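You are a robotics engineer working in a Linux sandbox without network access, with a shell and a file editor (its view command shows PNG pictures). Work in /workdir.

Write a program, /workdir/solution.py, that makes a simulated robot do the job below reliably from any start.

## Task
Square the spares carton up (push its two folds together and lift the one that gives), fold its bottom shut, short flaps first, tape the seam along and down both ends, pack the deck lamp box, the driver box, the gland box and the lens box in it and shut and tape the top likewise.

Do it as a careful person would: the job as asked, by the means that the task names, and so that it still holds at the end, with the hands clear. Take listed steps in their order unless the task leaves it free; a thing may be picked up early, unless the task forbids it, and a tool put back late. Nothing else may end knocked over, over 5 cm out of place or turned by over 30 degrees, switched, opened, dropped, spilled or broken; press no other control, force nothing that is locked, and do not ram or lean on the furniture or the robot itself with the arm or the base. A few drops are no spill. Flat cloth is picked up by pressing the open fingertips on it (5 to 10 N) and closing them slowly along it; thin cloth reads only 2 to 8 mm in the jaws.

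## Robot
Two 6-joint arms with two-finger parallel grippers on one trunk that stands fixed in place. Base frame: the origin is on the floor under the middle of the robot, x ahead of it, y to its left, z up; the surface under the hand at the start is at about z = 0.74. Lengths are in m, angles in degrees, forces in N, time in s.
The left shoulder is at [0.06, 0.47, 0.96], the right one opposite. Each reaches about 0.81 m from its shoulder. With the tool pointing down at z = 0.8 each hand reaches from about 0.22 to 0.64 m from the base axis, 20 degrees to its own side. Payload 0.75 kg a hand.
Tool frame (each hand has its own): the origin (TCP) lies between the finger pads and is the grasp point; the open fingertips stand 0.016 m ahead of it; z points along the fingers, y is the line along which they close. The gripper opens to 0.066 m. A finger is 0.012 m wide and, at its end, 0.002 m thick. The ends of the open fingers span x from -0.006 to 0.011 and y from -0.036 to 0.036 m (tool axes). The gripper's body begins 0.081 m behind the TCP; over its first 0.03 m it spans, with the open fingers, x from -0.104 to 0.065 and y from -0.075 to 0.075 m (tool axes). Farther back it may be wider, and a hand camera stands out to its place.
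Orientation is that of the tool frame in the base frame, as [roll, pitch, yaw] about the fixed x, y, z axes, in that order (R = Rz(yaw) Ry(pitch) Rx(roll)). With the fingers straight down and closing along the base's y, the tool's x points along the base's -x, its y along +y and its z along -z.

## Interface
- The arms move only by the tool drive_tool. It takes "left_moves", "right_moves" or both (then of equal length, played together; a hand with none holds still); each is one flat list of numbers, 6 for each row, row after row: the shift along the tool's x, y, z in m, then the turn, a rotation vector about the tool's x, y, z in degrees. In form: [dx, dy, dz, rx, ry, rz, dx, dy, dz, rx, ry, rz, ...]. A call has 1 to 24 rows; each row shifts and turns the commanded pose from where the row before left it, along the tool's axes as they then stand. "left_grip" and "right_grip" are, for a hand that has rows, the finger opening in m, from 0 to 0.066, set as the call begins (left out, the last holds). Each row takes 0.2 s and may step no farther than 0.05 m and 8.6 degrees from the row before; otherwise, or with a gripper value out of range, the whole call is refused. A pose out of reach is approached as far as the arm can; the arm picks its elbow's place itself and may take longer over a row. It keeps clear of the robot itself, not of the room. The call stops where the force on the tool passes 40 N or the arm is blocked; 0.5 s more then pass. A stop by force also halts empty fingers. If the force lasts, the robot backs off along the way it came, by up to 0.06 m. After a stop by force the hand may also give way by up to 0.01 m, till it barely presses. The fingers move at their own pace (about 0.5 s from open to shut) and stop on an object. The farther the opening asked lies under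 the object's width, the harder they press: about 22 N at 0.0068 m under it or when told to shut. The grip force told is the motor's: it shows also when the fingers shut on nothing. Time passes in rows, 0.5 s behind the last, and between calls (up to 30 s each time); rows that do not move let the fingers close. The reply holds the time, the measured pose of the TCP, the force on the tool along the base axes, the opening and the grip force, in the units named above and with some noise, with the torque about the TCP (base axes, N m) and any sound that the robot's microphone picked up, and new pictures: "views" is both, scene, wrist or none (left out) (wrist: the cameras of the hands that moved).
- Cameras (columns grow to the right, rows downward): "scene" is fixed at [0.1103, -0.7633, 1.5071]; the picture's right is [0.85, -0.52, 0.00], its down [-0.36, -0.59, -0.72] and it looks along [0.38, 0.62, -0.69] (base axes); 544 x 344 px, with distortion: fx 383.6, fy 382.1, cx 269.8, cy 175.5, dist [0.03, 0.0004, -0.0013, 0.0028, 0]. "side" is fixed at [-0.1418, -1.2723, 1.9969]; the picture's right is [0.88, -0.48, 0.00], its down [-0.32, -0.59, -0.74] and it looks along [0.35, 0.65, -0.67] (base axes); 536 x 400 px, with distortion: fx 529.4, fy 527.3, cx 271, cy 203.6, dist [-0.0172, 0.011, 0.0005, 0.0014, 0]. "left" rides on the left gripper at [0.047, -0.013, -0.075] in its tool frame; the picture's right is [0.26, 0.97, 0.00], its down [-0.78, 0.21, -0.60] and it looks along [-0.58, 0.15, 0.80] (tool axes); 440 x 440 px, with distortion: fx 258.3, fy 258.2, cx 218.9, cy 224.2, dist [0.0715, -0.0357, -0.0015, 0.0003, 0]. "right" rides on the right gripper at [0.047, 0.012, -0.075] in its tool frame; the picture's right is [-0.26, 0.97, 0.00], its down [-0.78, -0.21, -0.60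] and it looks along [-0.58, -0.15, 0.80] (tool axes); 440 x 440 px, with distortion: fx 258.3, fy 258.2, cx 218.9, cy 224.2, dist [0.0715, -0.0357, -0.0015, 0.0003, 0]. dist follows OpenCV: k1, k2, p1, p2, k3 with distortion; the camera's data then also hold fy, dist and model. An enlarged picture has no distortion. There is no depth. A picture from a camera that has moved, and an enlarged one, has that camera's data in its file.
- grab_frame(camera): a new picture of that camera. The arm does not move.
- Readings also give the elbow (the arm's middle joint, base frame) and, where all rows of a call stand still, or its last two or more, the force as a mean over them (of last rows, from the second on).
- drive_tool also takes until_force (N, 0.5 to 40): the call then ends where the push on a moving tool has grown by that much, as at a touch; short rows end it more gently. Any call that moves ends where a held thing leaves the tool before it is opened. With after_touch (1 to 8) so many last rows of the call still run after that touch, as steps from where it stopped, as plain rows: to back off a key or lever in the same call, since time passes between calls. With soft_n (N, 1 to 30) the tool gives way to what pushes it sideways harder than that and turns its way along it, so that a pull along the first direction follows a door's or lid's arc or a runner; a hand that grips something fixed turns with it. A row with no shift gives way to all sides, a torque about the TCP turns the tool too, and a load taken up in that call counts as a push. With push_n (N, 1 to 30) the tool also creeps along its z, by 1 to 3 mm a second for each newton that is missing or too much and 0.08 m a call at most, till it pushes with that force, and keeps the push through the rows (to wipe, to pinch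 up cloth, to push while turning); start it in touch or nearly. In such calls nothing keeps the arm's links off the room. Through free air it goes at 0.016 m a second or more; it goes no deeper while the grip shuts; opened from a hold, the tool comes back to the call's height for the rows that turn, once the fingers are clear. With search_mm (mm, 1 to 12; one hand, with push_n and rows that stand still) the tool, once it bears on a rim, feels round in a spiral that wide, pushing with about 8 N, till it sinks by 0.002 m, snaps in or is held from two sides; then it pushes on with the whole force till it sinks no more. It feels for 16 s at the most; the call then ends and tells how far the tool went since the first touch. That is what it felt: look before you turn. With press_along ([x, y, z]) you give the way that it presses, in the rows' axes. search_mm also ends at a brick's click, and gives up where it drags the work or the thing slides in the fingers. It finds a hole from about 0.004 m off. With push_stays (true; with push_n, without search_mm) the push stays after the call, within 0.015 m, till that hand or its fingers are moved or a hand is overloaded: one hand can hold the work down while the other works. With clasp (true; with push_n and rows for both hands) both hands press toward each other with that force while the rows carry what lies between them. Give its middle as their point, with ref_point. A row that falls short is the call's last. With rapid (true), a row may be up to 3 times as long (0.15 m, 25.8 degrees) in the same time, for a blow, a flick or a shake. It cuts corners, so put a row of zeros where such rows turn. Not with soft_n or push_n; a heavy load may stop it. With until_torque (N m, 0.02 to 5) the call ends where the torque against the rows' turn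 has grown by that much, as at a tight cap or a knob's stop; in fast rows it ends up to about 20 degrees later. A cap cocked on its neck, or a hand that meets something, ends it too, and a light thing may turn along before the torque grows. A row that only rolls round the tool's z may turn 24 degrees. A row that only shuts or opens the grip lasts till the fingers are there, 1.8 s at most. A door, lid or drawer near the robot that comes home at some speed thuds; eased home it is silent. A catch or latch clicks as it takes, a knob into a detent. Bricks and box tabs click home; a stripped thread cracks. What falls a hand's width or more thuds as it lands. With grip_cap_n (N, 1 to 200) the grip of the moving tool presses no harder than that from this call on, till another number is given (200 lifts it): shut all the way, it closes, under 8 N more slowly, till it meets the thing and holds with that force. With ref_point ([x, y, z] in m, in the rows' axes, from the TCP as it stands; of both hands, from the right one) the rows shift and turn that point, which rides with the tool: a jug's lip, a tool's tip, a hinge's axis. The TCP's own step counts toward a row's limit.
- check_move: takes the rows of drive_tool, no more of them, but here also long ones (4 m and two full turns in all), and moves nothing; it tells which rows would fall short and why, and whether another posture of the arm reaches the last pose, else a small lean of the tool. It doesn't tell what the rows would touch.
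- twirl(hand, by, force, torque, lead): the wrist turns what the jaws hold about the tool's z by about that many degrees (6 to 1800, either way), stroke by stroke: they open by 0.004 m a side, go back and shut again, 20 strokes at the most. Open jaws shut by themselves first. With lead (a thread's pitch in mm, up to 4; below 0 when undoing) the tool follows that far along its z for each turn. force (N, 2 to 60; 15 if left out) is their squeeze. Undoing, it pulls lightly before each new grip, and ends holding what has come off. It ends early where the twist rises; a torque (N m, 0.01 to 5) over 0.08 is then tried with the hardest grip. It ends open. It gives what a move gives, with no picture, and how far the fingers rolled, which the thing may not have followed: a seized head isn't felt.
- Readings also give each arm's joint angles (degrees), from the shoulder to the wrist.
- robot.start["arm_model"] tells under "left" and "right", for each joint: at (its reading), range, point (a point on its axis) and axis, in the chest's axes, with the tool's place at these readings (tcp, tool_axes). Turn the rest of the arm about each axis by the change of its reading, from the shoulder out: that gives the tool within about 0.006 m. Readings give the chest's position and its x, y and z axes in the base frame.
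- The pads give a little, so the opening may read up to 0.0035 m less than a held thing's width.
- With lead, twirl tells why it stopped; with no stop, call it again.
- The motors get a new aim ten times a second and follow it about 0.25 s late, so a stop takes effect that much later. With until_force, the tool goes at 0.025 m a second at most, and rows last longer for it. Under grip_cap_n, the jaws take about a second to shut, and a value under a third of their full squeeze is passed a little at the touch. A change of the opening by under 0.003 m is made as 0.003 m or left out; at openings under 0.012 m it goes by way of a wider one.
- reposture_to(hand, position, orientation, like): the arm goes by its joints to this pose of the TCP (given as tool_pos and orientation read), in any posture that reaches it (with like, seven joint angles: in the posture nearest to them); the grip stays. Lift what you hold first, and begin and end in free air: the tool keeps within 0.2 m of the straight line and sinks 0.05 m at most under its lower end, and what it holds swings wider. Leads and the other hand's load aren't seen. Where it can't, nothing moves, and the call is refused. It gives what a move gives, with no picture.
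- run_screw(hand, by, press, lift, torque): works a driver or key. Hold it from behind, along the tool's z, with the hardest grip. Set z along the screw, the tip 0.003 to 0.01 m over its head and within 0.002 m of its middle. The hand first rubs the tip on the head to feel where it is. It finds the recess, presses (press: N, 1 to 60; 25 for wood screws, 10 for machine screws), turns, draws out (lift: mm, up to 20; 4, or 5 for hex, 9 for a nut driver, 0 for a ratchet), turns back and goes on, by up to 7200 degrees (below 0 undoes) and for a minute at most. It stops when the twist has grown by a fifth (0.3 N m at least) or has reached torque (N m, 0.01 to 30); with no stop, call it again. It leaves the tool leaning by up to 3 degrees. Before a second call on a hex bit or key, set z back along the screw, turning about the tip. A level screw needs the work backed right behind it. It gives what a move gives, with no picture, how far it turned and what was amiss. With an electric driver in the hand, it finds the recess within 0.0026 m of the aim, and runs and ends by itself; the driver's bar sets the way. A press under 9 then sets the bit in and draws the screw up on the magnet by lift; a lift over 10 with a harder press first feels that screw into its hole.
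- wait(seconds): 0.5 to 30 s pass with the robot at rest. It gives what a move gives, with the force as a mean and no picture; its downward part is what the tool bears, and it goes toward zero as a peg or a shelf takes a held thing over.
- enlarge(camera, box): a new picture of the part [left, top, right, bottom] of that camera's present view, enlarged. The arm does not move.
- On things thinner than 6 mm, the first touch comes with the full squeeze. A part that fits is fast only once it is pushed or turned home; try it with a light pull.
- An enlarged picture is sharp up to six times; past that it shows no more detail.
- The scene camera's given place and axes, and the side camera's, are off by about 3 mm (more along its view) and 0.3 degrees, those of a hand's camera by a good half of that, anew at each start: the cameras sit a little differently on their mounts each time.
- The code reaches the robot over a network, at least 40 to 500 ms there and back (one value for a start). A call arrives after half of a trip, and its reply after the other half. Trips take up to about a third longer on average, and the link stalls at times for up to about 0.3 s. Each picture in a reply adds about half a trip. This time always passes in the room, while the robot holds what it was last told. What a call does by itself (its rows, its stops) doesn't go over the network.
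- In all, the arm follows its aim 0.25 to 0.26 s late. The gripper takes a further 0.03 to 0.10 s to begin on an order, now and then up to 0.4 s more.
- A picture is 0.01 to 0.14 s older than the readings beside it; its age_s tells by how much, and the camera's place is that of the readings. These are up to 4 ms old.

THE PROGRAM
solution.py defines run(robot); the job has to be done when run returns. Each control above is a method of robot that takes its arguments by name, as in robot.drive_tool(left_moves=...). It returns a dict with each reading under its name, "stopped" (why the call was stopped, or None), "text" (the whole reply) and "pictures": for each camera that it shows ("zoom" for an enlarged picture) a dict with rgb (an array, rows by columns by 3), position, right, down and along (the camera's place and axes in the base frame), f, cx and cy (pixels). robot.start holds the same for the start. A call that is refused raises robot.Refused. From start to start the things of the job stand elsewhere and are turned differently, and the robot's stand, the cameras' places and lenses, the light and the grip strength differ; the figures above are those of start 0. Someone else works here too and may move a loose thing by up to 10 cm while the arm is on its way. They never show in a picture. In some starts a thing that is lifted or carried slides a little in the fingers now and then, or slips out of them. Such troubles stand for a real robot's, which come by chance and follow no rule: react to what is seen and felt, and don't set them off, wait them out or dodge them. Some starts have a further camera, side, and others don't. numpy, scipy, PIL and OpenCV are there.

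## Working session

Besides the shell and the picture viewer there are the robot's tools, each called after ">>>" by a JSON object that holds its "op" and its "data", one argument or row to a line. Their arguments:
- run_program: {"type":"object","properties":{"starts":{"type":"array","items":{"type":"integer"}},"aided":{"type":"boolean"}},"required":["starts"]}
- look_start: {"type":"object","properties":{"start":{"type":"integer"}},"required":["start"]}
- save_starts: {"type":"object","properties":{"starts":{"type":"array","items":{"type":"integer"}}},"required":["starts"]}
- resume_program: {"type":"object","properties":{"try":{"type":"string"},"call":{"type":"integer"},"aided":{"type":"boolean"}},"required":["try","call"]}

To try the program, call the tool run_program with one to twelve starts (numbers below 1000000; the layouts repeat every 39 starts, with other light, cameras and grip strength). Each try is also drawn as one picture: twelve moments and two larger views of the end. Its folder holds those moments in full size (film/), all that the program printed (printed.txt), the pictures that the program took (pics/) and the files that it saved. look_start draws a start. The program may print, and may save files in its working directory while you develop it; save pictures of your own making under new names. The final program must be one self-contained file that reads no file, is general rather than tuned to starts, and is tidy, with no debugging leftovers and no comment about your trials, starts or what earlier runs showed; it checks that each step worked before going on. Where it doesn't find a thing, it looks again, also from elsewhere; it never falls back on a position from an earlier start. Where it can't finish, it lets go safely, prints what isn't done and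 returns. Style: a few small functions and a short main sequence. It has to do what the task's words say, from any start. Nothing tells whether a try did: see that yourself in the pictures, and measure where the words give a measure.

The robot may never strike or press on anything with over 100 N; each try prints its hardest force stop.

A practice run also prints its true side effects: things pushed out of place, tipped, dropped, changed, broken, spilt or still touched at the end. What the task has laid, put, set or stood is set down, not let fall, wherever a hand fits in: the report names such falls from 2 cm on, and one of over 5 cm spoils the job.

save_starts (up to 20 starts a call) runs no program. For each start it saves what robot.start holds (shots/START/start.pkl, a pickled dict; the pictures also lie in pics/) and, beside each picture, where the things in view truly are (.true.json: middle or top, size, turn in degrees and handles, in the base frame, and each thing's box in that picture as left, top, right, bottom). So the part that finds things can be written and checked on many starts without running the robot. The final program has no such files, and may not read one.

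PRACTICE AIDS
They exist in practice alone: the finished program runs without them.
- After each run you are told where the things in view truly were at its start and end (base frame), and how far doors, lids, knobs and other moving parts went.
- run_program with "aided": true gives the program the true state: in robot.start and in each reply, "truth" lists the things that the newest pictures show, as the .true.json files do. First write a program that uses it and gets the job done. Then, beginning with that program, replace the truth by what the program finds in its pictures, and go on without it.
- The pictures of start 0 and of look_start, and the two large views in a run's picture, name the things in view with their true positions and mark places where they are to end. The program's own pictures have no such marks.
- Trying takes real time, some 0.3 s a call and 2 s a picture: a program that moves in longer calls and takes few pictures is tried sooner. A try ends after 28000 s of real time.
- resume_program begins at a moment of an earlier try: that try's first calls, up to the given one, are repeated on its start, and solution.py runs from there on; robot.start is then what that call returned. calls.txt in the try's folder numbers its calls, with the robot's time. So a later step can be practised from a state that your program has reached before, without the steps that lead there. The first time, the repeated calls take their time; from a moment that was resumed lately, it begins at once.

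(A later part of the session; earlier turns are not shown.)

```bash
cd /workdir; cat dev/steps.py
```

```text
BOXES={'deck lamp box':(0.052,0.052,0.042),'driver box':(0.075,0.046,0.030),'gland box':(0.066,0.050,0.032),'lens box':(0.088,0.044,0.026)}
WORK=vec(0.37,-0.03,TABLE)
def see_box(b,n):
    t=b.T[n]; return vec(*t['centre'][:2],TABLE),t['yaw']+(90 if n=='gland box' else 0)
def see_flat(b):
    t=b.T['spares carton']; return vec(*t['centre'][:2],TABLE),t['yaw']+90
def begin(b):
    b.quiet=True; p=calibrate(b); b.quiet=False
    c,yaw=see_flat(b); log('flat err',mm(p[:2]-c[:2]),round(p[2]-yaw,1))
    for h in HANDS: log(h,b.arms[h].errors[:6].round(1),mm(b.arms[h].errors[6:]))
def box_grasp(n,p,yaw):
    for tilt in (0,10,20,30,38):
        best=[]
        for k in range(0,360,90 if n=='deck lamp box' else 180):
            g=tips(p+Z*(0.006+0.008*sin(tilt)),aim(yaw+k,90-tilt))
            if stretch('left',g)<0.585: best.append((abs(wrap(yaw+k-azimuth(p-SHOULDER['left']))),g,tilt))
        if best: return min(best,key=lambda x:x[0])[1:]
def park_boxes(b):
    for n in sorted(BOXES,key=lambda n:-see_box(b,n)[0][1]):
        p,yaw=see_box(b,n)
        if p[1]>0.25: continue
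        g=box_grasp(n,p,yaw)
        if g is None: log('far',n); continue
        g,tilt=g
        others=[see_box(b,m)[0] for m in BOXES if m!=n]
        x=next(x for x in np.arange(0.29,0.62,0.01) if all(norm(vec(x,0.28,TABLE)-o)>0.083 for o in others))
        put=tips(vec(x,0.28,TABLE+0.007+0.008*sin(tilt)),aim(-90,90-tilt))
        b.travel('left',up(g,0.09),g,up(g,0.09),up(put,0.09),put)
        b.move(left=g,step=0.025); b.settle(left=g)
        b.grip(left=0.0)
        b.move(left=[up(g,0.09),up(put,0.09),up(put,0.02),put]); b.settle(left=put)
        b.grip(left=OPEN)
        b.move(left=up(put,0.1))
    b.move(left=(vec(0.35,0.22,0.95),aim(-60,70)))
def drag_flat(b):
    c,yaw=see_flat(b); u=heading(yaw+90)
    R=aim(yaw+70,70); d=WORK-c
    g=tips(c-0.03*u+Z*0.012,R)
    b.travel('right',up(g,0.08),g,moved(g,d))
    b.move(right=up(g,0.01)); b.move(right=up(g,-0.008),step=0.01)
    b.shift(right=d,step=0.02)
    b.shift(right=Z*0.1)
def square(b):
    c,yaw=see_flat(b); u=heading(yaw+90); f=heading(yaw)
    def hook(point,side):
        R=spin(-u*side)@aim(yaw+90,88,-45)
        return tips(point+0.033*R[:,1]*np.sign(R[:,1]@u)+0.006*R[:,0],R)
    def arc(a,side,ahead=0,down=0): return hook(c-0.02*f-u*(0.112-ahead+0.15*cos(a))+Z*(0.15*sin(a)+0.002-down),side)
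    def stop(el,back=0,high=0): return tips(c+(0.111+back)*u+Z*high,aim(yaw-90,el))
    L=stop(72,0.024); R=arc(0,28,-0.021,0.002)
    b.travel('right',up(R,0.1),R,arc(90,12),arc(135,12)); b.travel('left',up(L,0.1),L)
    b.move(left=up(L,0.015),right=up(R,0.015))
    b.move(left=up(L,-0.003),right=up(R,-0.005),step=0.007)
    l=b.at('left')[0][2]-L[0][2]+0.001; r=b.at('right')[0][2]-R[0][2]+0.001
    b.move(left=up(L,l),right=up(R,r))
    b.move(left=stop(72,0,l),right=up(arc(0,28,0,0.002),r),step=0.01)
    b.move(right=up(arc(0,28,0.018,0.002),r),step=0.01)
    b.move(right=[up(arc(a,28,k,0.002),r) for a,k in ((4,0.018),(7,0.018),(10,0.017))],step=0.01)
    b.move(right=[up(arc(a,28,k,0.002),r) for a,k in ((15,0.015),(20,0.013),(30,0.01),(40,0.008),(50,0.007))],step=0.01)
    b.move(right=[up(arc(*k),r) for k in ((60,24,0.006,0.002),(70,18,0.005,0.005),(80,12,0.004,0.01),(88,12,0.002,0.016))],left=[stop(e,0,l+0.001*i) for i,e in ((1,62),(2,54),(3,48),(4,45))],step=0.01)

    b.move(left=[moved(b.goal('left'),0.03*u+Z*0.01),moved(b.goal('left'),0.13*u+Z*0.15)])
    b.move(right=[up(arc(a,12,0.002,0.016),r) for a in (100,110)],step=0.01)
    b.move(right=[up(arc(a,12,0.002,0.016),r) for a in (120,130)],step=0.01)
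    b.move(right=[up(arc(a,12,0.002,0.014),r) for a in (135,)],step=0.01)
    b.call('wait',seconds=3)
    b.move(right=[up(arc(a,12,0,0.008),r) for a in (125,115,105,95)]+[arc(85,12,0,-0.01),arc(80,12,0,-0.05)],step=0.01)
    b.call('wait',seconds=3)
def clasp_poses(M,yaw,turn,gap,pitch,lift=0):
    u=heading(yaw+90); Q=spin(u*turn)
    return {h:tips(M-MIRROR[h]*u*gap/2+Z*lift,Q@aim(yaw+90*MIRROR[h],pitch)) for h in HANDS}
def both(L): return {h:[p[h] for p in L] for h in HANDS}
def stand_up(b):
    t=b.T['spares carton']; yaw=t['yaw']+90; c=vec(*t['centre'][:2],TABLE); u=heading(yaw+90); f=heading(yaw)
    c=c-u*0.095*cos(b.T['right wall']['now'])
    M=c+Z*0.095; G=0.2
    pre=clasp_poses(M,yaw,-90,0.28,15,0.12); wide=clasp_poses(M,yaw,-90,0.26,15); shut=clasp_poses(M,yaw,-90,G,15)
    lifted=[clasp_poses(M,yaw,t,G,15,l) for t,l in ((-90,0.03),(-75,0.06),(-60,0.08),(-45,0.08),(-30,0.08),(-15,0.07),(0,0.05))]
    down=clasp_poses(M,yaw,0,G,15,0.033); free=clasp_poses(M,yaw,0,0.27,15,0.033)
    for h in ('right','left'):
        b.move(**{h:up(b.goal(h),0.03)}); b.travel(h,pre[h],wide[h],*[p[h] for p in lifted],down[h],free[h])
    b.move(**wide); b.move(**clasp_poses(M,yaw,-90,0.226,15),step=0.01); b.move(**shut,step=0.006)
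    b.move(**both(lifted[:1]),step=0.02)
    b.move(**both(lifted[1:]),step=0.02,turn=5)
    b.zoom('a','side',M,0.3)
    b.move(**down,step=0.01); b.move(**free,step=0.01)
    b.zoom('b','side',M,0.3)
    for k,v in b.T.items():
        if 'carton' in k or 'wall' in k: log(k,v['centre'])
TOP=0.179
def see_standing(b):
    l,r=vec(*b.T['left wall']['centre']),vec(*b.T['right wall']['centre'])
    return vec(*(l+r)[:2]/2,TABLE),azimuth(l-r)
def short_path(h,c,az,roll,r=0.042):
    d=heading(az)*MIRROR[h]; H=c-d*0.112+Z*0.173
    def P(a,el,off=0,r=r): return tips(H+r*(Z*cos(a)+d*sin(a))+(0.005+off)*(Z*sin(a)-d*cos(a)),aim(azimuth(d),el,roll))
    return [up(P(0,50,0.03),0.06),P(0,50,0.02,0.055),P(0,50,0,0.055),P(25,50,0,0.052),P(50,55,0,0.048),P(75,62,0,0.045),P(100,68),P(120,72),P(136,75),P(110,72),P(85,72),P(80,72,0.1)]
def long_path(h,c,az,side,station,el0=45,roll=0,el1=60):
    t=heading(az); d=-side*heading(az-90); H=c-d*0.076+Z*0.177+t*station
    def P(a,el,off=0,r=0.055): return tips(H+r*(Z*cos(a)+d*sin(a))+(0.005+off)*(Z*sin(a)-d*cos(a)),aim(azimuth(d),el,roll))
    return [up(P(0,el0,0.03),0.06),P(0,el0,0.02)]+[P(a,el0+(el1-el0)*a/90) for a in (0,22,45,68,90)]
def gun_axes(az,phi):
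    t=heading(az); hd=Z*cos(phi)+t*sin(phi); tr=t*cos(phi)-Z*sin(phi)
    return np.column_stack([-hd,-tr,np.cross(hd,tr)])
ROLLER=vec(0.1415,-0.05,0); GRIP=(vec(-0.045,-0.018,-0.005),aim(0,100,180))
def gun_pose(P,az,phi,grip=GRIP):
    G=gun_axes(az,phi); return P+G@(grip[0]-ROLLER),G@grip[1]
AZ=120; SPOT=vec(0.36,-0.08,TABLE)
def yaw_tmp(b):
    M0=vec(0.365,-0.033,0.835); M=SPOT+Z*0.095
    b.move(**both([clasp_poses(M0,7,0,0.2,15,0.05),clasp_poses(M,AZ-90,0,0.2,22,0.05),clasp_poses(M,AZ-90,0,0.2,22,0.033)]),step=0.015,turn=4)
    b.move(**clasp_poses(M,AZ-90,0,0.27,22,0.033),step=0.01)
    b.move(**clasp_poses(M,AZ-90,0,0.3,40,0.25))
def short_flaps(b):
    b.zoom('a','side',SPOT+Z*0.15,0.3)
    c,az=see_standing(b); log(c,az)
    P={h:short_path(h,c,az,55) for h in HANDS}
    b.grip(left=0,right=0)
    for h in HANDS: b.travel(h,*P[h])
    for i,j in ((1,3),(3,5),(5,7),(7,9)): b.move(**{h:P[h][i:j] for h in HANDS},step=0.012,turn=4)
    b.zoom('b','side',SPOT+Z*0.15,0.25)
    b.move(**{h:P[h][9:11] for h in HANDS},step=0.008,turn=4)
    b.move(**{h:P[h][11:] for h in HANDS})
    b.zoom('c','side',SPOT+Z*0.15,0.25)
def yaw_tmp(b):
    M0=vec(0.365,-0.033,0.835); M=SPOT+Z*0.095
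    b.move(**clasp_poses(M0,7,0,0.21,15,0.033))
    b.move(**clasp_poses(M0,7,0,0.21,15,0.05))
    for k in (0.2,0.4,0.6,0.8,1):
        b.move(**clasp_poses(M0+(M-M0)*k,7+23*k,0,0.21,15+7*k,0.05),step=0.015,turn=4)
    b.move(**clasp_poses(M,AZ-90,0,0.21,22,0.033),step=0.015,turn=4)
    b.move(**clasp_poses(M,AZ-90,0,0.27,22,0.033),step=0.01)
    b.move(**clasp_poses(M,AZ-90,0,0.3,22,0.2))
def rise_tmp(b):
    b.shift(left=Z*0.16,right=Z*0.16)
def short_flaps(b):
    c,az=see_standing(b); log(c,az)
    P={h:short_path(h,c,az,55) for h in HANDS}
    b.grip(left=0,right=0)
    for h in HANDS: b.travel(h,*P[h])
    for i,j in ((1,3),(3,4),(4,5),(5,6),(6,7),(7,9)): b.move(**{h:P[h][i:j] for h in HANDS},step=0.008,turn=4)
    b.zoom('b','side',SPOT+Z*0.15,0.25)
    b.move(**{h:P[h][9:11] for h in HANDS},step=0.008,turn=4)
    b.move(**{h:P[h][11:] for h in HANDS})
    b.zoom('c','side',SPOT+Z*0.15,0.25)
def long_path(h,c,az,station,r=0.055,skew=20,el=40):
    side=-MIRROR[h]; t=heading(az); d=-side*heading(az-90); H=c-d*0.076+Z*0.177+t*station
    R=aim(az+180-skew,el,90) if h=='left' else aim(az-90+25,55,0)
    def P(a,off=0): return tips(H+r*(Z*cos(a)+d*sin(a))+(0.005+off)*(Z*sin(a)-d*cos(a)),R)
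    return [up(P(0,0.03),0.07),P(0,0.02)]+[P(a) for a in (0,15,30,45,60,75,92)]+[P(70),P(45),up(P(30,0.02),0.06)]
def long_flaps(b):
    c,az=see_standing(b); log(c,az)
    P={h:long_path(h,c,az,-MIRROR[h]*0.03) for h in HANDS}
    for h in HANDS: b.travel(h,*P[h])
    for i,j in ((1,3),(3,4),(4,5),(5,6),(6,7),(7,9)): b.move(**{h:P[h][i:j] for h in HANDS},step=0.008,turn=4)
    b.zoom('b','side',SPOT+Z*0.15,0.25)
    b.move(**{h:P[h][9:11] for h in HANDS},step=0.008,turn=4)
    b.move(**{h:P[h][11:] for h in HANDS})
    b.zoom('c','side',SPOT+Z*0.15,0.25)
def set_test(b):
    c,az=see_standing(b); b.quiet=True
    def P(h,a,el,off=0,r=0.042):
        d=heading(az)*MIRROR[h]; H=c-d*0.112+Z*0.173
        return tips(H+r*(Z*cos(a)+d*sin(a))+(0.005+off)*(Z*sin(a)-d*cos(a)),aim(azimuth(d),el,55))
    def go(*L,**k): b.move(**{h:[P(h,*l) for l in L] for h in HANDS},**k)
    go((60,70,0.01))
    for deep,el,hold in ((136,75,0.5),(136,75,3),(136,75,10),(136,75,30),(150,82,0.5),(150,82,5),(165,88,0.5),(165,88,5)):
        go((80,70),(110,72),(deep,el),step=0.012); b.call('wait',seconds=hold)
        go((110,72),(85,70),(60,70,0.01),step=0.012); b.call('wait',seconds=1)
def jam_test(b):
    c,az=see_standing(b); log(c,az)
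    b.shift(left=Z*0.1,right=Z*0.1)
    P={h:long_path(h,c,az,0) for h in HANDS}
    for h in HANDS: b.travel(h,*P[h])
    for i,j in ((1,3),(3,4),(4,5),(5,6),(6,7),(7,9)):
        b.move(**{h:P[h][i:j] for h in HANDS},step=0.008,turn=4)
        if norm(b.force('left'))>20: return
    b.zoom('b','side',SPOT+Z*0.15,0.25)
    b.call('wait',seconds=3)
    b.move(**{h:P[h][9:11] for h in HANDS},step=0.008,turn=4)
    b.move(**{h:P[h][11:] for h in HANDS})
    b.zoom('c','side',SPOT+Z*0.15,0.25)
def turn_tmp(b):
    c,az=see_standing(b); M0=c+Z*0.128; M=SPOT+Z*0.128
    b.shift(left=Z*0.12,right=Z*0.12); b.grip(left=OPEN,right=OPEN)
    path=[clasp_poses(M0+(M-M0)*k,az-90+(AZ-az)*k,0,0.208,25,0.001) for k in (0,0.25,0.5,0.75,1)]
    pre=clasp_poses(M0,az-90,0,0.28,25,0.15)
    for h in HANDS: b.travel(h,pre[h],*[p[h] for p in path])
    b.move(**clasp_poses(M0,az-90,0,0.27,25)); b.move(**path[0],step=0.01)
    b.move(**both(path[1:]),step=0.015,turn=4)
    b.move(**clasp_poses(M,AZ-90,0,0.27,25),step=0.01)
    b.move(**clasp_poses(M,AZ-90,0,0.29,25,0.18))
    b.grip(left=0,right=0)
def long_flaps(b):
    c,az=see_standing(b); log(c,az)
    P={h:long_path(h,c,az,0) for h in HANDS}
    for h in HANDS: b.travel(h,*P[h])
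    for i,j in ((1,3),(3,4),(4,5),(5,6),(6,7),(7,9)):
        b.move(**{h:P[h][i:j] for h in HANDS},step=0.008,turn=4)
        if norm(b.force('left'))>22: return
    b.zoom('b','side',SPOT+Z*0.15,0.25)
    b.call('wait',seconds=4)
    b.move(**{h:P[h][9:11] for h in HANDS},step=0.008,turn=4)
    b.move(**{h:P[h][11:] for h in HANDS})
    b.zoom('c','side',SPOT+Z*0.15,0.25)
def long_path(h,c,az,station=0,skew=20,el=45):
    side=-MIRROR[h]; t=heading(az); d=-side*heading(az-90); H=c-d*0.076+Z*0.177+t*station
    R=aim(az+180-skew,el,90) if h=='left' else aim(az-skew-10,el+10,90)
    def P(a,off=0,r=0.048): return tips(H+r*(Z*cos(a)+d*sin(a))+(0.005+off)*(Z*sin(a)-d*cos(a)),R)
    return [up(P(0,0.035),0.07),P(0,0.03)]+[P(a,o) for a,o in ((0,0.005),(15,0),(30,-0.003),(45,-0.005),(60,-0.006),(75,-0.008),(90,-0.01))]+[P(70),P(45),up(P(30,0.02),0.06)]
def long_flaps(b):
    c,az=see_standing(b); log(c,az)
    P={h:long_path(h,c,az,0) for h in HANDS}
    for h in HANDS: b.travel(h,*P[h])
    for i,j in ((1,3),(3,4),(4,5),(5,6),(6,7),(7,9)):
        b.move(**{h:P[h][i:j] for h in HANDS},step=0.008,turn=4)
        if norm(b.force('left'))>22: return
    b.zoom('b','side',SPOT+Z*0.15,0.25)
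    b.call('wait',seconds=4)
    b.move(**{h:P[h][9:11] for h in HANDS},step=0.008,turn=4)
    b.move(**{h:P[h][11:] for h in HANDS})
    b.zoom('c','side',SPOT+Z*0.15,0.25)
def long_path(h,c,az,station=0,skew=20,el=45):
    side=-MIRROR[h]; t=heading(az); d=-side*heading(az-90); H=c-d*0.076+Z*0.177+t*station
    R=aim(az+180-skew,el,90) if h=='left' else aim(az-skew,el+10,90)
    def P(a,off=0,r=0.052): return tips(H+r*(Z*cos(a)+d*sin(a))+(0.007+off)*(Z*sin(a)-d*cos(a)),R)
    return [up(P(0,0.03),0.07),P(0,0.025)]+[P(a,o) for a,o in ((0,0),(12,0),(25,0),(40,0),(55,0),(72,0),(88,0))]+[P(70),P(45),up(P(30,0.02),0.06)]
def long_flaps(b):
    c,az=see_standing(b); log(c,az)
    P={h:long_path(h,c,az,0) for h in HANDS}
    for h in HANDS: b.travel(h,*P[h])
    b.move(**{h:P[h][1] for h in HANDS})
    log(b.follow(**{h:P[h][2:9] for h in HANDS}))
    b.zoom('b','side',SPOT+Z*0.15,0.25)
    b.call('wait',seconds=3)
    b.move(**{h:P[h][9:11] for h in HANDS},step=0.008,turn=4)
    b.move(**{h:P[h][11:] for h in HANDS})
def gun_frame(b):
    t=b.T['red tape gun']; return vec(*t['centre']),spin(Z*t['yaw'])
def take_gun(b):
    p,G=gun_frame(b); g=(p+G@GRIP[0],G@GRIP[1]); b.mem['gun']=g
    c,az=see_standing(b); t=heading(az)
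    work=[gun_pose(c+t*a+Z*(TOP+z),az,phi) for a,z,phi in ((-0.16,0.0,-45),(-0.125,-0.05,-45),(-0.125,0.012,-45),(-0.1,0.012,0),(0.1,0.012,30),(0.125,0.012,60),(0.125,-0.05,60),(0.125,-0.06,35))]
    b.grip(right=OPEN)
    b.travel('right',up(g,0.1),g,up(g,0.15),*work)
    b.move(right=g,step=0.02); b.settle(right=g)
    b.grip(right=0)
    b.arms['right'].load=(0.43,GRIP[1].T@(vec(0.02,0,0)-GRIP[0]))
    b.move(right=up(g,0.03),step=0.01); log(b.T['red tape gun'])
    b.move(right=up(g,0.2),step=0.02); log(b.T['red tape gun'])
    b.move(right=work[0],step=0.02,turn=5); log(b.T['red tape gun'])
    b.zoom('c','side',c-t*0.15+Z*0.2,0.25); b.snap('d','right')
def gun_truth(b,prior=None):
    t=b.T['red tape gun']; c=vec(*t['centre']); hp=vec(*t['handles'][0])
    G0=b.mem.get('G',spin(Z*t['yaw'])) if prior is None else prior
    def res(w):
        G=spin(w)@G0
        return np.r_[(c+G@vec(-0.0935,-0.017,0)-hp)/0.0007,(np.degrees(np.arccos(np.clip(G[2,2],-1,1)))-t['tilt'])/0.4,wrap(azimuth(G[:,0])-t['yaw'])*np.hypot(*G[:2,0])/0.4,w/60]
    G=spin(least_squares(res,np.ones(3)).x)@G0
    return c,G
def held(b,quiet=False):
    p,R=b.at('right'); c,G=gun_truth(b,R@b.mem['grip'][1].T)
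    g=(G.T@(p-c),G.T@R); b.mem['grip']=g; z=g[1][:,2]
    if not quiet: log('   grip at',mm(g[0]),'el %.0f side %.0f roll %.0f'%(np.degrees(np.arctan2(-z[2],z[0])),np.degrees(np.arcsin(z[1])),np.degrees(np.arcsin(g[1][2,1]))),'roller',mm(c+G@ROLLER),'w %.1f'%(b.width('right')*1e3),b.reading['right_gripper_force'],b.reading['right_ft_torque'])
    return g
def grip_test(b):
    p,G=gun_frame(b); grip=(vec(-0.085,-0.018,-0.003),aim(0,60,0)); b.mem['grip']=grip
    g=(p+G@grip[0],G@grip[1]); yaw=azimuth(G[:,0])
    H=lambda el,side=0:(p+Z*0.3+heading(yaw)*0.0,spin(heading(yaw)*side)@aim(yaw,el))
    b.travel('right',up(g,0.1),g,H(90))
    b.move(right=g,step=0.02); b.settle(right=g)
    b.grip(right=0); held(b)
    b.arms['right'].load=(0.43,vec(0,0,0.11))
    b.move(right=up(g,0.03),step=0.01); held(b)
    b.move(right=up(g,0.12),step=0.02); held(b)
    b.move(right=H(60),step=0.02); held(b)
    b.move(right=H(90),step=0.02); held(b)
    b.zoom('a','side',H(90)[0]-Z*0.08,0.25); b.snap('b','right')
    for el in (110,130,90):
        b.move(right=H(el),step=0.02); held(b)
    for side in (-45,-80,0,45,0):
        b.move(right=H(90,side),step=0.02); held(b)
    b.zoom('c','side',H(90)[0]-Z*0.08,0.25)
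def gun_grip(x,el,roll,z=-0.012): return tips(vec(x,-0.018,z),aim(0,el,roll))
def grip_el(g): return np.degrees(np.arctan2(-g[1][2,2],g[1][0,2]))
def take_gun(b):
    p,G=gun_frame(b); grip=gun_grip(-0.04,95,180,-0.024); g=(p+G@grip[0],G@grip[1]); b.mem['gun']=g; b.mem['grip']=grip
    c,az=see_standing(b); t=heading(az)
    work=[gun_pose(c+t*a+Z*(TOP+z),az,phi,grip) for a,z,phi in ((-0.2,0.0,0),(-0.125,-0.05,-25),(-0.125,0.012,-25),(-0.1,0.012,0),(0.1,0.012,30),(0.125,0.012,55),(0.125,-0.05,55),(0.125,-0.06,35))]
    b.travel('right',up(g,0.1),g,up(g,0.2),*work)
    b.move(right=g,step=0.02); b.settle(right=g)
    b.grip(right=0); held(b)
    b.arms['right'].load=(0.43,grip[1].T@(vec(0.02,0,0)-grip[0]))
    b.move(right=up(g,0.03),step=0.01); held(b)
    b.move(right=up(g,0.2),step=0.02); held(b)
    b.move(right=work[0],step=0.02,turn=5); held(b)
    for extra in (15,25,35,45):
        b.move(right=gun_pose(c-t*0.2+Z*TOP,az,0,gun_grip(-0.04,95+extra,180,-0.024)))
        if grip_el(held(b))>88: break
    b.move(right=gun_pose(c-t*0.2+Z*TOP,az,0,b.mem['grip'])); held(b)
def hold_pose(c,az,station,z): return tips(c+heading(az)*station+Z*(TOP+z),aim(az+180,45))
def hold(b):
    c,az=see_standing(b)
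    b.grip(left=OPEN); b.travel('left',hold_pose(c,az,0.07,0.1),hold_pose(c,az,0.07,0))
    b.move(left=hold_pose(c,az,0.07,0.05)); 
    log(b.follow(left=[hold_pose(c,az,0.07,z) for z in (0.035,0.02,0.008,0.002)]))
    b.shift(left=-Z*0.005)
    b.zoom('a','side',c-heading(az)*0.1+Z*0.2,0.25); b.snap('b','right'); b.snap('c','left')
def bring_gun(b):
    c,az=see_standing(b); t=heading(az); grip=b.mem['grip']
    work=[gun_pose(c+t*a+Z*(TOP+z),az,phi,grip) for a,z,phi in ((-0.2,0.02,0),(-0.125,-0.05,-25),(-0.125,0.012,-25),(-0.1,0.012,0),(0.1,0.012,30),(0.125,0.012,55),(0.125,-0.05,55),(0.125,-0.06,35))]
    b.travel('right',*work); held(b)
    b.move(right=gun_pose(c-t*0.2+Z*TOP,az,0,b.mem['grip'])); held(b)
def hold(b):
    c,az=see_standing(b); b.quiet=True
    b.grip(left=OPEN); b.travel('left',hold_pose(c,az,0.07,0.1),hold_pose(c,az,0.07,0))
    b.move(left=hold_pose(c,az,0.07,0.05)); 
    b.follow(left=[hold_pose(c,az,0.07,z) for z in (0.035,0.02,0.008,0.002)]); b.quiet=False
    b.shift(left=-Z*0.005)
def tape_test(b):
    c,az=see_standing(b); t=heading(az)
    def go(a,z,phi,**k): b.move(right=gun_pose(c+t*a+Z*(TOP+z),az,phi,b.mem['grip']),**{'step':0.008,'turn':4,**k})
    go(-0.15,-0.055,-25,step=0.02); held(b); b.zoom('a','side',c-t*0.12+Z*0.2,0.16)
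    go(-0.12,-0.055,-25); held(b,1)
    go(-0.114,-0.055,-25); held(b,1)
    go(-0.114,-0.02,-25); held(b,1); b.zoom('b','side',c-t*0.12+Z*0.2,0.16)
    go(-0.114,0.0,-20); go(-0.108,0.008,-10); go(-0.09,0.004,0); held(b,1)
    go(-0.05,0.004,5);  go(0,0.004,15); held(b); b.zoom('c','side',c-t*0.05+Z*0.2,0.16)
def by_joints(b,hand,q,turn=7):
    arm=b.arms[hand]; q0=arm.q; n=int(np.abs(q-q0).max()/turn)+1; rows=[]
    for k in range(1,n+1):
        qq=q0+(q-q0)*k/n; sent=arm.command(forward(hand,qq),qq) if 0 else arm.command(moved(forward(hand,qq),0*Z),qq)
        for p in blend(arm.sent,sent,steps_between(arm.sent,sent,0.049,8.5)): rows.append(arm.row_to(p))
    for i in range(0,len(rows),24):
        r=b.call('drive_tool',**{hand+'_moves':[v for row in rows[i:i+24] for v in row]}); b.tell([hand]); log(joints_in(r,hand),arm.q)
def bring_gun(b):
    c,az=see_standing(b); t=heading(az); grip=b.mem['grip']
    work=[gun_pose(c+t*a+Z*(TOP+z),az,phi,grip) for a,z,phi in ((-0.2,0.02,0),(-0.125,-0.05,-25),(-0.125,0.012,-25),(-0.1,0.012,0),(0.1,0.012,30),(0.125,0.012,55),(0.125,-0.05,55),(0.125,-0.06,35))]
    q=best_posture('right',work)[1]; log(q,b.arms['right'].q)
    b.move(right=up(b.goal('right'),0.1))
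    by_joints(b,'right',q); held(b)
    b.move(right=gun_pose(c-t*0.2+Z*TOP,az,0,b.mem['grip'])); held(b)
```

```bash
cd /workdir; cat dev/dbg.py dev/lab.py dev/mk.sh dev/lg.sh dev/sh.sh; cat dev/sight.py dev/survey.py; tail -3 solution.py
```

```text
# ---- DEV
import glob, json, pickle, copy, os, sys, traceback
np.set_printoptions(precision=3,suppress=True,linewidth=170)
_log=open('log.txt','w')
def log(*a):
    _log.write(' '.join(str(x) for x in a)+'\n'); _log.flush()
def truth(r):
    return {t['name'].replace('spares carton ',''):t for t in r.get('truth',[])}
def state(r):
    T=truth(r); o=[]
    for k,v in sorted(T.items()):
        if 'now' in v and abs(v['now'])>2 and k!='back wall' and not (k=='left wall' and 'right wall' in T): o.append('%s %.0f'%(''.join(w[0] for w in k.split()),v['now']))
    c=T.get('spares carton')
    return '| '+' '.join(o)+(' c%s y%d t%d'%(str(c['centre']).replace(' ',''),c['yaw'],c['tilt']) if c else '')
def mm(v): return str(np.round(np.array(v)*1e3).astype(int).tolist()).replace(' ','')
class Dev(Rig):
    quiet=False
    def __init__(s,robot):
        super().__init__(robot); s.hist=[]; s.T={}; s.mem={}; s.n=0; s.used=[]
        r=s.reading
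        if r['t']>0:
            best=None
            for f in sorted(glob.glob('../*/hist.pkl'))[::-1][:60]:
                for e in pickle.load(open(f,'rb')):
                    d=abs(e['t']-r['t'])*0.01+sum(np.abs(np.array(r[h+'_tool_pos'])-e[h]).sum() for h in HANDS)
                    if best is None or d<=best[0]+1e-9 and (f==best[2] or d<best[0]-1e-9): best=(d,e,f)
            e=best[1]; log('resumed %.4f'%best[0],best[2],'call',e['n']); s.mem=e['mem']; s.T=e['T']; s.n=e['n']
            for h in HANDS: s.arms[h].__dict__.update(e['arms'][h])
        s.note()
    def note(s):
        r=s.reading; s.T.update(truth(r))
        s.hist.append(copy.deepcopy(dict(t=r['t'],n=s.n,left=r['left_tool_pos'],right=r['right_tool_pos'],used=s.used,q={h:np.delete(r[h+'_joint angles'],2) for h in HANDS},F={h:r[h+'_ft_force']+r[h+'_ft_torque'] for h in HANDS},arms={h:s.arms[h].__dict__ for h in HANDS},mem=s.mem,T=s.T)))
    def flush(s): pickle.dump(s.hist,open('hist.pkl','wb'))
    def call(s,name,**k):
        r=super().call(name,**k); s.n+=1; s.T.update(truth(r))
        for l in r['text'].split('\n'):
            if 'reach' in l or 'sound' in l or 'hear' in l: log('   !',l)
        if name=='wait': s.note(); log('#%d wait'%s.n,state(r))
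        return r
    def tell(s,hands,what=''):
        r=s.reading; s.used=list(hands); s.note()
        if not s.quiet or r['stopped']: log('#%d%s'%(s.n,what),*['%s%s e%s F%s%s'%(h[0].upper(),mm(s.at(h)[0]),mm(s.at(h)[0]-s.goal(h)[0]),mm(s.force(h)/1e3),'' if s.width(h)>0.065 else ' w%.0f'%(s.width(h)*1e3)) for h in hands],(r['stopped'] or '')[:75],state(r))
    def move(s,**k):
        for h in HANDS:
            if h in k:
                m=leeway(h,[s.goal(h)]+(k[h] if isinstance(k[h],list) else [k[h]]),s.arms[h].q)
                if m<2: log('   ! leeway',h,m)
        ok=super().move(**k); s.tell([h for h in HANDS if h in k]); return ok
    def reposture(s,hand,*poses):
        m=best_posture(hand,poses)[0]
        super().reposture(hand,*poses); s.tell([hand],' jump(%d)'%m)
    def look(s,camera):
        r=s.robot.grab_frame(camera=camera); s.T.update(truth(r)); s.n+=1
        v=View(r['pictures'][camera]); q=None
        if camera in HANDS: q=joints_in(s.reading,camera); v.mount(camera,q); v.correct(s.arms[camera].errors)
        pickle.dump(dict(cam=camera,pic=r['pictures'][camera],q=q,errors=None if q is None else s.arms[camera].errors,T=s.T,n=s.n,mem=s.mem),open('look%03d.pkl'%s.n,'wb'))
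        return v
    def sv(s,n,r,c='zoom'):
        p=r['pictures'][c]
        cv2.imwrite(n+'.png', p['rgb'][:,:,::-1])
        json.dump({k:(v.tolist() if hasattr(v,'tolist') else v) for k,v in p.items() if k!='rgb'},open(n+'.json','w'))
    def snap(s,n,cam):
        r=s.robot.grab_frame(camera=cam); s.n+=1; s.sv(n,r,cam); s.T.update(truth(r)); return r
    def zoom(s,n,cam,P,half=0.2):
        c=s.mem.get(cam) if cam in ('scene','side') else None
        if c is None:
            c=s.robot.grab_frame(camera=cam)['pictures'][cam]; s.n+=1
            if cam in ('scene','side'): s.mem[cam]={**c,'rgb':np.zeros(c['rgb'].shape[:2]+(0,))}
        d=np.array(P,float)-c['position']; z=d@c['along']
        u,v=c['cx']+c['f']*(d@c['right'])/z, c['cy']+c['f']*(d@c['down'])/z
        H,W=c['rgb'].shape[:2]; half=min(half*c['f']/norm(d),W/2); hh=half*H/W
        u=min(max(u,half),W-half); v=min(max(v,hh),H-hh)
        r=s.robot.enlarge(camera=cam,box=[int(u-half),int(v-hh),int(u+half),int(v+hh)]); s.n+=1; s.sv(n,r); s.T.update(truth(r)); return r
def stages(robot,*fs):
    b=Dev(robot)
    try:
        for f in fs:
            log('==',f.__name__,'after call',b.n,'t',b.reading['t']); f(b); b.note(); b.flush()
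    except Exception: log(traceback.format_exc()[-700:])
    b.flush()
import sys,pickle,json,glob
exec(open('/workdir/dev/core.py').read()); exec(open('/workdir/dev/sight.py').read()); exec(open('/workdir/dev/survey.py').read()); sys.path.insert(0,'/workdir/dev'); from lay import things
np.set_printoptions(precision=3,suppress=True,linewidth=170)
def draw(view,panels,col=(0,255,0),im=None):
    if im is None: im=np.clip(view.rgb[:,:,::-1],0,255).astype(np.uint8).copy()
    u,v=view.pixels(edge_points(panels,40)[0])
    for a,b in zip(u,v):
        if 0<=a<im.shape[1]-1 and 0<=b<im.shape[0]-1: im[int(round(b)),int(round(a))]=col
    return im
def sheet(ims,cols,sc=1,f='/workdir/pics/t.png'):
    ims=[cv2.resize(i,None,fx=sc,fy=sc,interpolation=cv2.INTER_AREA) for i in ims]
    H=max(i.shape[0] for i in ims);W=max(i.shape[1] for i in ims)
    ims=[cv2.copyMakeBorder(i,0,H-i.shape[0],0,W-i.shape[1],0) for i in ims]
    while len(ims)%cols: ims.append(ims[0]*0)
    cv2.imwrite(f,np.vstack([np.hstack(ims[i:i+cols]) for i in range(0,len(ims),cols)]))
#!/bin/bash
cd /workdir; (cat dev/core.py dev/sight.py dev/survey.py dev/steps.py dev/dbg.py; cat) > solution.py; python3 -m py_compile solution.py
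#!/bin/bash
cd /workdir; d=$(ls -d runs/* | tail -1); echo $d; cat $d/log.txt | awk -F"|" '{if(NF>1 && $2==p) print $1; else print; if(NF>1)p=$2}'; tail -n 5 $d/printed.txt
#!/bin/bash
cd /workdir; rm -f pics/t.png; d=$(ls -d runs/* | tail -1); c=$1; s=$2; shift; shift; f=""; for n in "$@"; do [ -f $d/$n.png ] && f="$f $d/$n.png"; done; python3 dev/grid.py $c $s $f


# ------------------------------------------------------------------- sight

class View:
    """A picture, its camera, and how far off that camera may be from where it is said to be."""

    def __init__(self, picture):
        self.eye = vec(*picture["position"])
        self.axes = np.column_stack([picture[key] for key in ("right", "down", "along")])
        self.lens = np.array([[picture["f"], 0, picture["cx"]],
                              [0, picture.get("fy", picture["f"]), picture["cy"]], [0, 0, 1]])
        self.dist = vec(*picture.get("dist", [0] * 5))
        self.hand, self.doubt, self.off = None, np.repeat((0.4, 0.003), 3), np.zeros(6)
        self.rgb = cv2.GaussianBlur(picture["rgb"].astype(np.float32), (0, 0), 0.8) + 2
        red, green, blue = np.log(self.rgb).transpose(2, 0, 1)
        self.tint, self.hue = red - blue, red - 2 * green + blue

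    def mount(self, hand, q):
        self.hand, self.q, self.read = hand, q, (self.eye, self.axes)

    def correct(self, errors):
        eye, self.axes = corrected(self.hand, self.q, errors, self.read)
        self.eye, self.off = eye + self.axes @ errors[9:], np.zeros(6)

    def camera(self, off=None):
        off = self.off if off is None else off
        return self.eye + off[3:], spin(off[:3]) @ self.axes

    def pixels(self, points):
        eye, axes = self.camera()
        local = (points - eye) @ axes
        x, y = np.moveaxis(local[..., :2] / np.maximum(local[..., 2:], 1e-3), -1, 0)
        k1, k2, p1, p2, _ = self.dist
        r2 = np.minimum(x * x + y * y, 1.8)
        gain = 1 + k1 * r2 + k2 * r2 * r2
        return (self.lens[0, 2] + self.lens[0, 0] * (x * gain + 2 * p1 * x * y + p2 * (r2 + 2 * x * x)),
                self.lens[1, 2] + self.lens[1, 1] * (y * gain + 2 * p2 * x * y + p1 * (r2 + 2 * y * y)))

    def sample(self, image, points):
        """The image's values where the points appear; NaN outside it."""
        columns, rows = self.pixels(points)
        return ndimage.map_coordinates(image, [rows, columns], order=1, cval=np.nan)

    def card(self):
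        """1 on card or tape, 0 on other things, NaN on the dark robot."""
        bright = self.rgb[..., 0] > 90
        counts, levels = np.histogram(self.tint[bright], 60, (0.2, 0.8))
        counts = ndimage.gaussian_filter1d(counts.astype(float), 2)
        level = levels[24 + np.argmax(np.sqrt(counts[24:]) * (1 + np.sqrt(counts[:36])) ** 0.3)]
        share = np.clip((self.tint - level) / 0.2 + 1.1, 0, 1) * (np.abs(self.hue + 0.1) < 0.3)
        robot = (self.rgb[..., 0] < 45) | (self.rgb[..., 0] < 85) & (self.tint < level - 0.3)
        robot = ndimage.binary_dilation(ndimage.binary_opening(robot, iterations=3), iterations=2)
        return np.where(robot, np.nan, share)


def panel(corner, one, other):
    return np.array([corner, corner + one, corner + one + other, corner + other])


def block(middle, axes, size):
    """The six faces of a cuboid."""
    e = (axes * size).T
    return np.array([panel(middle - e.sum(0) / 2 + far * e[i], e[i - 1], e[i - 2])
                     for i in range(3) for far in (0, 1)])


def hits(panels, eye, rays):
    """For each ray the multiple of it at which it first meets a panel; infinite if it meets none."""
    one, other = panels[:, 1] - panels[:, 0], panels[:, 3] - panels[:, 0]
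    inverse = np.linalg.inv(np.stack([one, other, np.cross(one, other)], -1))
    start, along = np.einsum("fij,fj->fi", inverse, eye - panels[:, 0]), np.einsum("fij,nj->nfi", inverse, rays)
    far = -start[:, 2] / np.where(along[..., 2] == 0, 1e-12, along[..., 2])
    at = start[:, :2] + far[..., None] * along[..., :2]
    return np.where((far > 0) & (np.abs(at - 0.5) <= 0.5).all(-1), far, np.inf).min(1)


def edge_points(panels, count=14):
    edges = np.roll(panels, -1, 1) - panels
    points = panels[:, :, None] + edges[:, :, None] * ((np.arange(count) + 0.5) / count)[:, None]
    return points.reshape(-1, 3), np.repeat(edges.reshape(-1, 3), count, 0)


def match_outline(view, image, panels, span):
    """Where the thing's outline lies in the image, searched within span pixels of the model's."""
    eye, axes = view.camera()
    points, edges = edge_points(panels)
    rays, across = points - eye, np.cross(points - eye, edges)
    length = np.linalg.norm(across, axis=1) / np.linalg.norm(rays, axis=1)
    across /= (length * view.lens[0, 0] + 1e-12)[:, None]
    ahead, behind = (np.isfinite(hits(panels, eye, rays + k * across)) for k in (1, -1))
    index = np.flatnonzero(ahead != behind)
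    across = across[index] * np.where(behind[index], 1, -1)[:, None]
    steps = np.arange(-span - 4, span + 5)
    values = view.sample(image, points[index, None] + across[:, None] * steps[:, None])
    windows = np.lib.stride_tricks.sliding_window_view(values, 9, axis=1)
    contrast = np.nan_to_num(windows @ vec(1, 1, 1, 1, 0, -1, -1, -1, -1) / 4)
    best = np.argmax(contrast - 0.3 * np.abs(steps[4:-4]) / span, 1)
    rows = np.arange(len(index))
    found, in_sight = contrast[rows, best] > 0.55, np.isfinite(windows[:, span]).all(1)
    offset = np.nan_to_num(steps[4 + best] + windows[rows, best, 2:7].sum(1) - 2.5)
    normals = np.cross(rays[index] + across * offset[:, None], edges[index])
    normals /= np.linalg.norm(normals, axis=1, keepdims=True)
    weight = length[index] / np.linalg.norm(rays[index], axis=1)
    good = found & in_sight & (np.abs(offset) < 2.2)
    return index[found], normals[found] @ axes, np.sqrt(weight[found]), weight[good].sum(), weight[in_sight].sum()


def fit(views, images, model, guess, spread, spans=(40, 28, 18, 12, 8, 5, 4)):
    """Model values, refined with the cameras, whose outline fits the images; and the share of it that does."""
    count, doubts = len(guess), np.concatenate([spread] + [view.doubt for view in views])
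    x = np.concatenate([np.zeros(count)] + [view.off / view.doubt for view in views])
    for span in spans:
        panels = model(guess + x[:count] * spread)
        matches = [match_outline(view, image, panels, span) for view, image in zip(views, images)]

        def misfit(x):
            points, parts = edge_points(model(guess + x[:count] * spread))[0], [x]
            for view, off, (index, normals, weight, _, _) in zip(views, (x * doubts)[count:].reshape(-1, 6), matches):
                eye, axes = view.camera(off)
                local = (points[index] - eye) @ axes
                error = view.lens[0, 0] * (local * normals).sum(1) / np.linalg.norm(local, axis=1)
                parts.append(0.8 * weight * error / (1 + (4 * error / span) ** 2) ** 0.25)
            return np.concatenate(parts)

        x = least_squares(misfit, x, method="lm", max_nfev=5 * (len(x) + 1), diff_step=None).x
        for view, off in zip(views, (x * doubts)[count:].reshape(-1, 6)):
            view.off = off
    good, in_sight = np.sum([match[3:] for match in matches], 0)
    return guess + x[:count] * spread, good / (in_sight + 0.2)


# ------------------------------------------------------------------ survey

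LONG, SHORT, TALL, FLAP = 0.22, 0.15, 0.102, 0.076
ERROR_SIZES = vec(0.9, 0.6, 0.6, 2.7, 2.7, 2.7, 0.005, 0.005, 0.003, 0.0018, 0.0018, 0.0018)
HOME = {"left": (vec(0.33, 0.28, 1.0), aim(-40, 80)), "right": (vec(0.33, -0.36, 1.0), aim(20, 80))}


def flat_model(place):
    """The flat carton; its place is that of the middle of its lower long wall."""
    middle, f, u = vec(*place[:2], TABLE), heading(place[2]), heading(place[2] + 90)
    return np.array([panel(middle - half * f + start * u + low * Z, 2 * half * f, length * u + rise * Z)
                     for half, start, low, length, rise in (
                         (0.127, -0.108, 0.002, 0.216, 0), (0.123, -0.036, 0.0105, 0.142, -0.005),
                         (0.127, -0.258, 0.011, 0.216, 0.002), (0.123, -0.256, 0.006, 0.142, -0.005),
                         (0.05, -0.261, 0.007, 0.372, -0.003))])


def flat_middle(place):
    return vec(*place[:2], TABLE) - 0.075 * heading(place[2] + 90)


def plan(views, images, height, cell):
    """The images as seen from above on a level, and the places of the cells."""
    places = np.stack(np.meshgrid(np.arange(0.05, 0.8, cell), np.arange(-0.9, 0.45, cell), TABLE + height), -1)[:, :, 0]
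    values = np.array([view.sample(image, places) for view, image in zip(views, images)])
    known = np.isfinite(values).sum(0)
    return np.where(known, np.nansum(values, 0) / np.maximum(known, 1), np.nan), places


def find_patch(seen, places, size, yaws):
    """Middle and turn of the rectangle that best fits what is seen from above."""
    cell = places[0, 1, 0] - places[0, 0, 0]
    half = int(0.8 * max(size) / cell)
    x, y = np.meshgrid(*[np.arange(-half, half + 1) * cell] * 2)
    best = (-np.inf,)
    for yaw in yaws:
        beyond = np.maximum(np.abs(x * cos(yaw) + y * sin(yaw)) - size[0] / 2,
                            np.abs(y * cos(yaw) - x * sin(yaw)) - size[1] / 2)
        kernel = (beyond < 0) * 2.0 - (beyond < 0.2 * min(size))
        score = cv2.filter2D(np.nan_to_num(seen - 0.5), -1, kernel / (beyond < 0).sum())
        best = max(best, (score.max(), *places.reshape(-1, 3)[score.argmax()][:2], yaw))
    return vec(*best[1:])


def spot_flat(views):
    rough = find_patch(*plan(views, [view.card() for view in views], 0.01, 0.01), (0.25, 0.37), range(-48, 60, 6))
    return rough + 0.075 * heading(rough[2] + 90)


def viewing_pose(hand, target, az, el, roll, distance):
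    """Tool pose from which the hand's camera sees the target, above the fingers, from that direction."""
    sight = vec(-0.7, -0.15 * MIRROR[hand], 0.7)
    axes = aim(az, el, roll) @ spin(unit(np.cross(sight, Z)) * np.degrees(np.arccos(unit(sight)[2])))
    return target - axes @ (unit(sight) * distance + vec(0.047, 0.012 * MIRROR[hand], -0.075)), axes


def viewpoints(hand, target, count):
    """Poses in free air that see the target with the wrist in the most different postures."""
    options = []
    for turn, el, roll, distance in itertools.product((-50, -25, 0, 25, 50), (42, 58, 75), range(-135, 225, 45),
                                                      (0.36, 0.44, 0.52)):
        pose = viewing_pose(hand, target, azimuth(target - SHOULDER[hand]) + turn, el, roll, distance)
        wrist = pose[0] - HAND * pose[1][:, 2]
        room, q = best_posture(hand, [pose])
        if room > 10 and abs(q[4]) > 20 and min(pose[0][2] + 0.06, wrist[2]) > 0.99 and 0.22 < pose[0][0] < 0.47 > wrist[0]:
            options.append((np.r_[q, distance * 500, el], pose))
    chosen = [min(options, key=lambda o: o[0][6] - o[0][7])]
    while len(chosen) < count:
        chosen.append(max(options, key=lambda o: min(norm((o[0] - c[0])[3:6] * (1, 1.5, 0.7)) for c in chosen)
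                          - 0.6 * o[0][6] + o[0][7]))
    return [pose for _, pose in sorted(chosen, key=lambda o: o[0][5])]


def arm_errors(views, place):
    """Errors of both arms, and the flat carton's place, that make the views fitted to it agree."""
    middle, sizes = flat_middle(place), np.concatenate([ERROR_SIZES, ERROR_SIZES, (0.05, 0.05, 10)])
    seen = [view.camera() for view in views]

    def misfit(x):
        values, parts = x * sizes, [x]
        for view, (eye, axes) in zip(views, seen):
            view.correct(values[:12] if view.hand == "left" else values[12:24])
            turn = view.axes @ axes.T
            error = np.concatenate([turn_of(turn @ spin(-Z * values[26])) / 0.6,
                                    (view.eye + turn @ (middle - eye) - flat_middle(place + values[24:])) / 0.0015])
            parts.append(error / (1 + error @ error / 12) ** 0.25)
        return np.concatenate(parts)

    x = least_squares(misfit, np.zeros(27)).x
    agreeing = np.linalg.norm(misfit(x)[27:].reshape(-1, 6), axis=1) < 5
    return (x * sizes)[:12], (x * sizes)[12:24], place + (x * sizes)[24:], agreeing


def loose_fit(view, place):
    """Fit a view of an uncalibrated hand to the flat carton."""
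    view.doubt, image, tries = np.repeat((4, 0.02), 3), view.card(), []
    for guess in (place, spot_flat([view])):
        eye, axes = view.camera(np.zeros(6))
        turn = spin(Z * (place[2] - guess[2]))
        shift = flat_middle(place) + turn @ (eye - flat_middle(guess)) - eye
        view.off = np.concatenate([turn_of(turn), shift])
        tries.append((fit([view], [image], flat_model, place, np.full(3, 1e-6))[1] - 0.01 * len(tries), view.off))
    quality, view.off = max(tries, key=lambda t: t[0])
    view.doubt = np.repeat((0.5, 0.002), 3)
    return quality


def calibrate(rig):
    """Find the flat carton and, from pictures of it, how far the arms truly are from their readings."""
    for hand in HANDS:
        rig.reposture(hand, HOME[hand])
    for _ in range(3):
        rig.reposture("right", viewing_pose("right", vec(0.38, -0.28, TABLE), 20, 66, 0, 0.47))
        views = [rig.look("right"), rig.look("scene")]
        place, views = spot_flat(views), []
        for hand in ("right", "left"):
            for pose in viewpoints(hand, flat_middle(place), 6):
                rig.reposture(hand, pose)
                views.append(rig.look(hand))
            rig.reposture(hand, HOME[hand])
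        good = [view for view in views if loose_fit(view, place) > 0.85]
        *errors, place, agreeing = arm_errors(good, place)
        if all(sum(view.hand == hand for view in itertools.compress(good, agreeing)) >= 4 for hand in HANDS):
            for hand, values in zip(HANDS, errors):
                rig.arms[hand].errors = values
                rig.arms[hand].reset(rig.reading)
            return place
    raise Failed("the flat carton wasn't found")
    except Exception: log(traceback.format_exc()[-700:])
    b.flush()
def run(robot): stages(robot,bring_gun,hold,tape_test)
```

>>> {"op": "resume_program", "data": {
  "try": "048_start10",
  "call": 166,
  "aided": true
}}

```text
start 10: the program ran to its end; ended at 376 s after 26 calls; force stops 0; side effects: wj carton back bottom is still touched; wj carton front bottom is still touched; wj gun is still touched; picture: runs/050_start10/film.png
truly, at the start (base frame, m): spares carton middle [0.38, -0.175, 0.742], turned -90.0 degrees; deck lamp box middle [0.283, 0.039, 0.761], turned -50.0 degrees; spares carton inside top [0.335, -0.175, 0.818], turned -90.0 degrees; driver box middle [0.468, 0.174, 0.755], turned -34.0 degrees; gland box middle [0.332, 0.234, 0.756], turned 122.0 degrees; lens box middle [0.59, 0.064, 0.753], turned 79.0 degrees; spares carton left bottom flap middle [0.295, -0.14, 0.748], turned to 0.0 degrees (shut 90.0, open 0.0); spares carton left wall middle [0.38, -0.14, 0.748], turned to 2.0 degrees (shut 90.0, open 0.0); spares carton front bottom flap middle [0.291, -0.175, 0.742], turned to 0.0 degrees (shut 90.0, open 0.0); spares carton left top flap middle [0.465, -0.14, 0.748], turned to 0.0 degrees (shut 90.0, open 0.0); spares carton back bottom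 flap middle [0.291, -0.325, 0.751], turned to 0.0 degrees (shut 90.0, open 0.0); spares carton front top flap middle [0.469, -0.175, 0.742], turned to 0.0 degrees (shut 90.0, open 0.0); spares carton back wall middle [0.38, -0.325, 0.751], turned to 178.0 degrees (shut 90.0, open 0.0); spares carton right bottom flap middle [0.295, -0.36, 0.744], turned to -0.0 degrees (shut 90.0, open 0.0); spares carton right wall middle [0.38, -0.36, 0.744], turned to 2.0 degrees (shut 90.0, open 0.0); spares carton back top flap middle [0.469, -0.325, 0.751], turned to 0.0 degrees (shut 90.0, open 0.0)
truly, at the end (base frame, m): spares carton middle [0.336, -0.1, 0.866], turned -56.0 degrees; deck lamp box middle [0.472, 0.282, 0.761], turned -90.0 degrees; spares carton inside top [0.4, -0.057, 0.911], turned -56.0 degrees; driver box middle [0.382, 0.282, 0.755], turned -91.0 degrees; gland box middle [0.292, 0.28, 0.756], turned 0.0 degrees; lens box middle [0.59, 0.064, 0.753], turned 79.0 degrees; spares carton left bottom flap middle [0.36, 0.001, 0.912], turned to 92.3 degrees (shut 90.0, open 0.0); red tape gun middle [0.409, -0.07, 1.08], turned -53.0 degrees; spares carton left wall middle [0.34, 0.034, 0.866], turned to 87.7 degrees (shut 90.0, open 0.0); spares carton front bottom flap middle [0.368, -0.079, 0.917], turned to 90.4 degrees (shut 90.0, open 0.0); spares carton back bottom flap middle [0.435, -0.041, 0.917], turned to 90.4 degrees (shut 90.0, open 0.0); spares carton back wall middle [0.467, -0.02, 0.866], turned to 92.3 degrees (shut 90.0, open 0.0); spares carton right bottom flap middle [0.443, -0.12, 0.911], turned to 92.6 degrees (shut 90.0, open 0.0); spares carton left top flap middle [0.34, 0.034, 0.781], turned to -0.0 degrees (shut 90.0, open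 0.0); spares carton back top flap middle [0.466, -0.02, 0.778], turned to 1.6 degrees (shut 90.0, open 0.0); spares carton front top flap middle [0.336, -0.099, 0.778], turned to 1.0 degrees (shut 90.0, open 0.0)
truly, parts that move: spares carton left bottom flap turns from 90 (shut) to 0 (open) degrees: 0 at the start, 0 to 92.3 on the way, 92.3 at the end; spares carton left wall turns from 90 (shut) to 0 (open) degrees: 2 at the start, 2 to 87.8 on the way, 87.7 at the end; spares carton front bottom flap turns from 90 (shut) to 0 (open) degrees: 0 at the start, 0 to 90.4 on the way, 90.4 at the end; spares carton left top flap turns from 90 (shut) to 0 (open) degrees: 0 at the start, 0 to 0 on the way, -0 at the end; spares carton back bottom flap turns from 90 (shut) to 0 (open) degrees: 0 at the start, 0 to 90.4 on the way, 90.4 at the end; spares carton front top flap turns from 90 (shut) to 0 (open) degrees: 0 at the start, 0 to 1.1 on the way, 1 at the end; spares carton back wall turns from 90 (shut) to 0 (open) degrees: 178 at the start, 92.2 to 178 on the way, 92.3 at the end; spares carton right bottom flap turns from 90 (shut) to 0 (open) degrees: -0 at the start, -0 to 92.6 on the way, 92.6 at the end
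```

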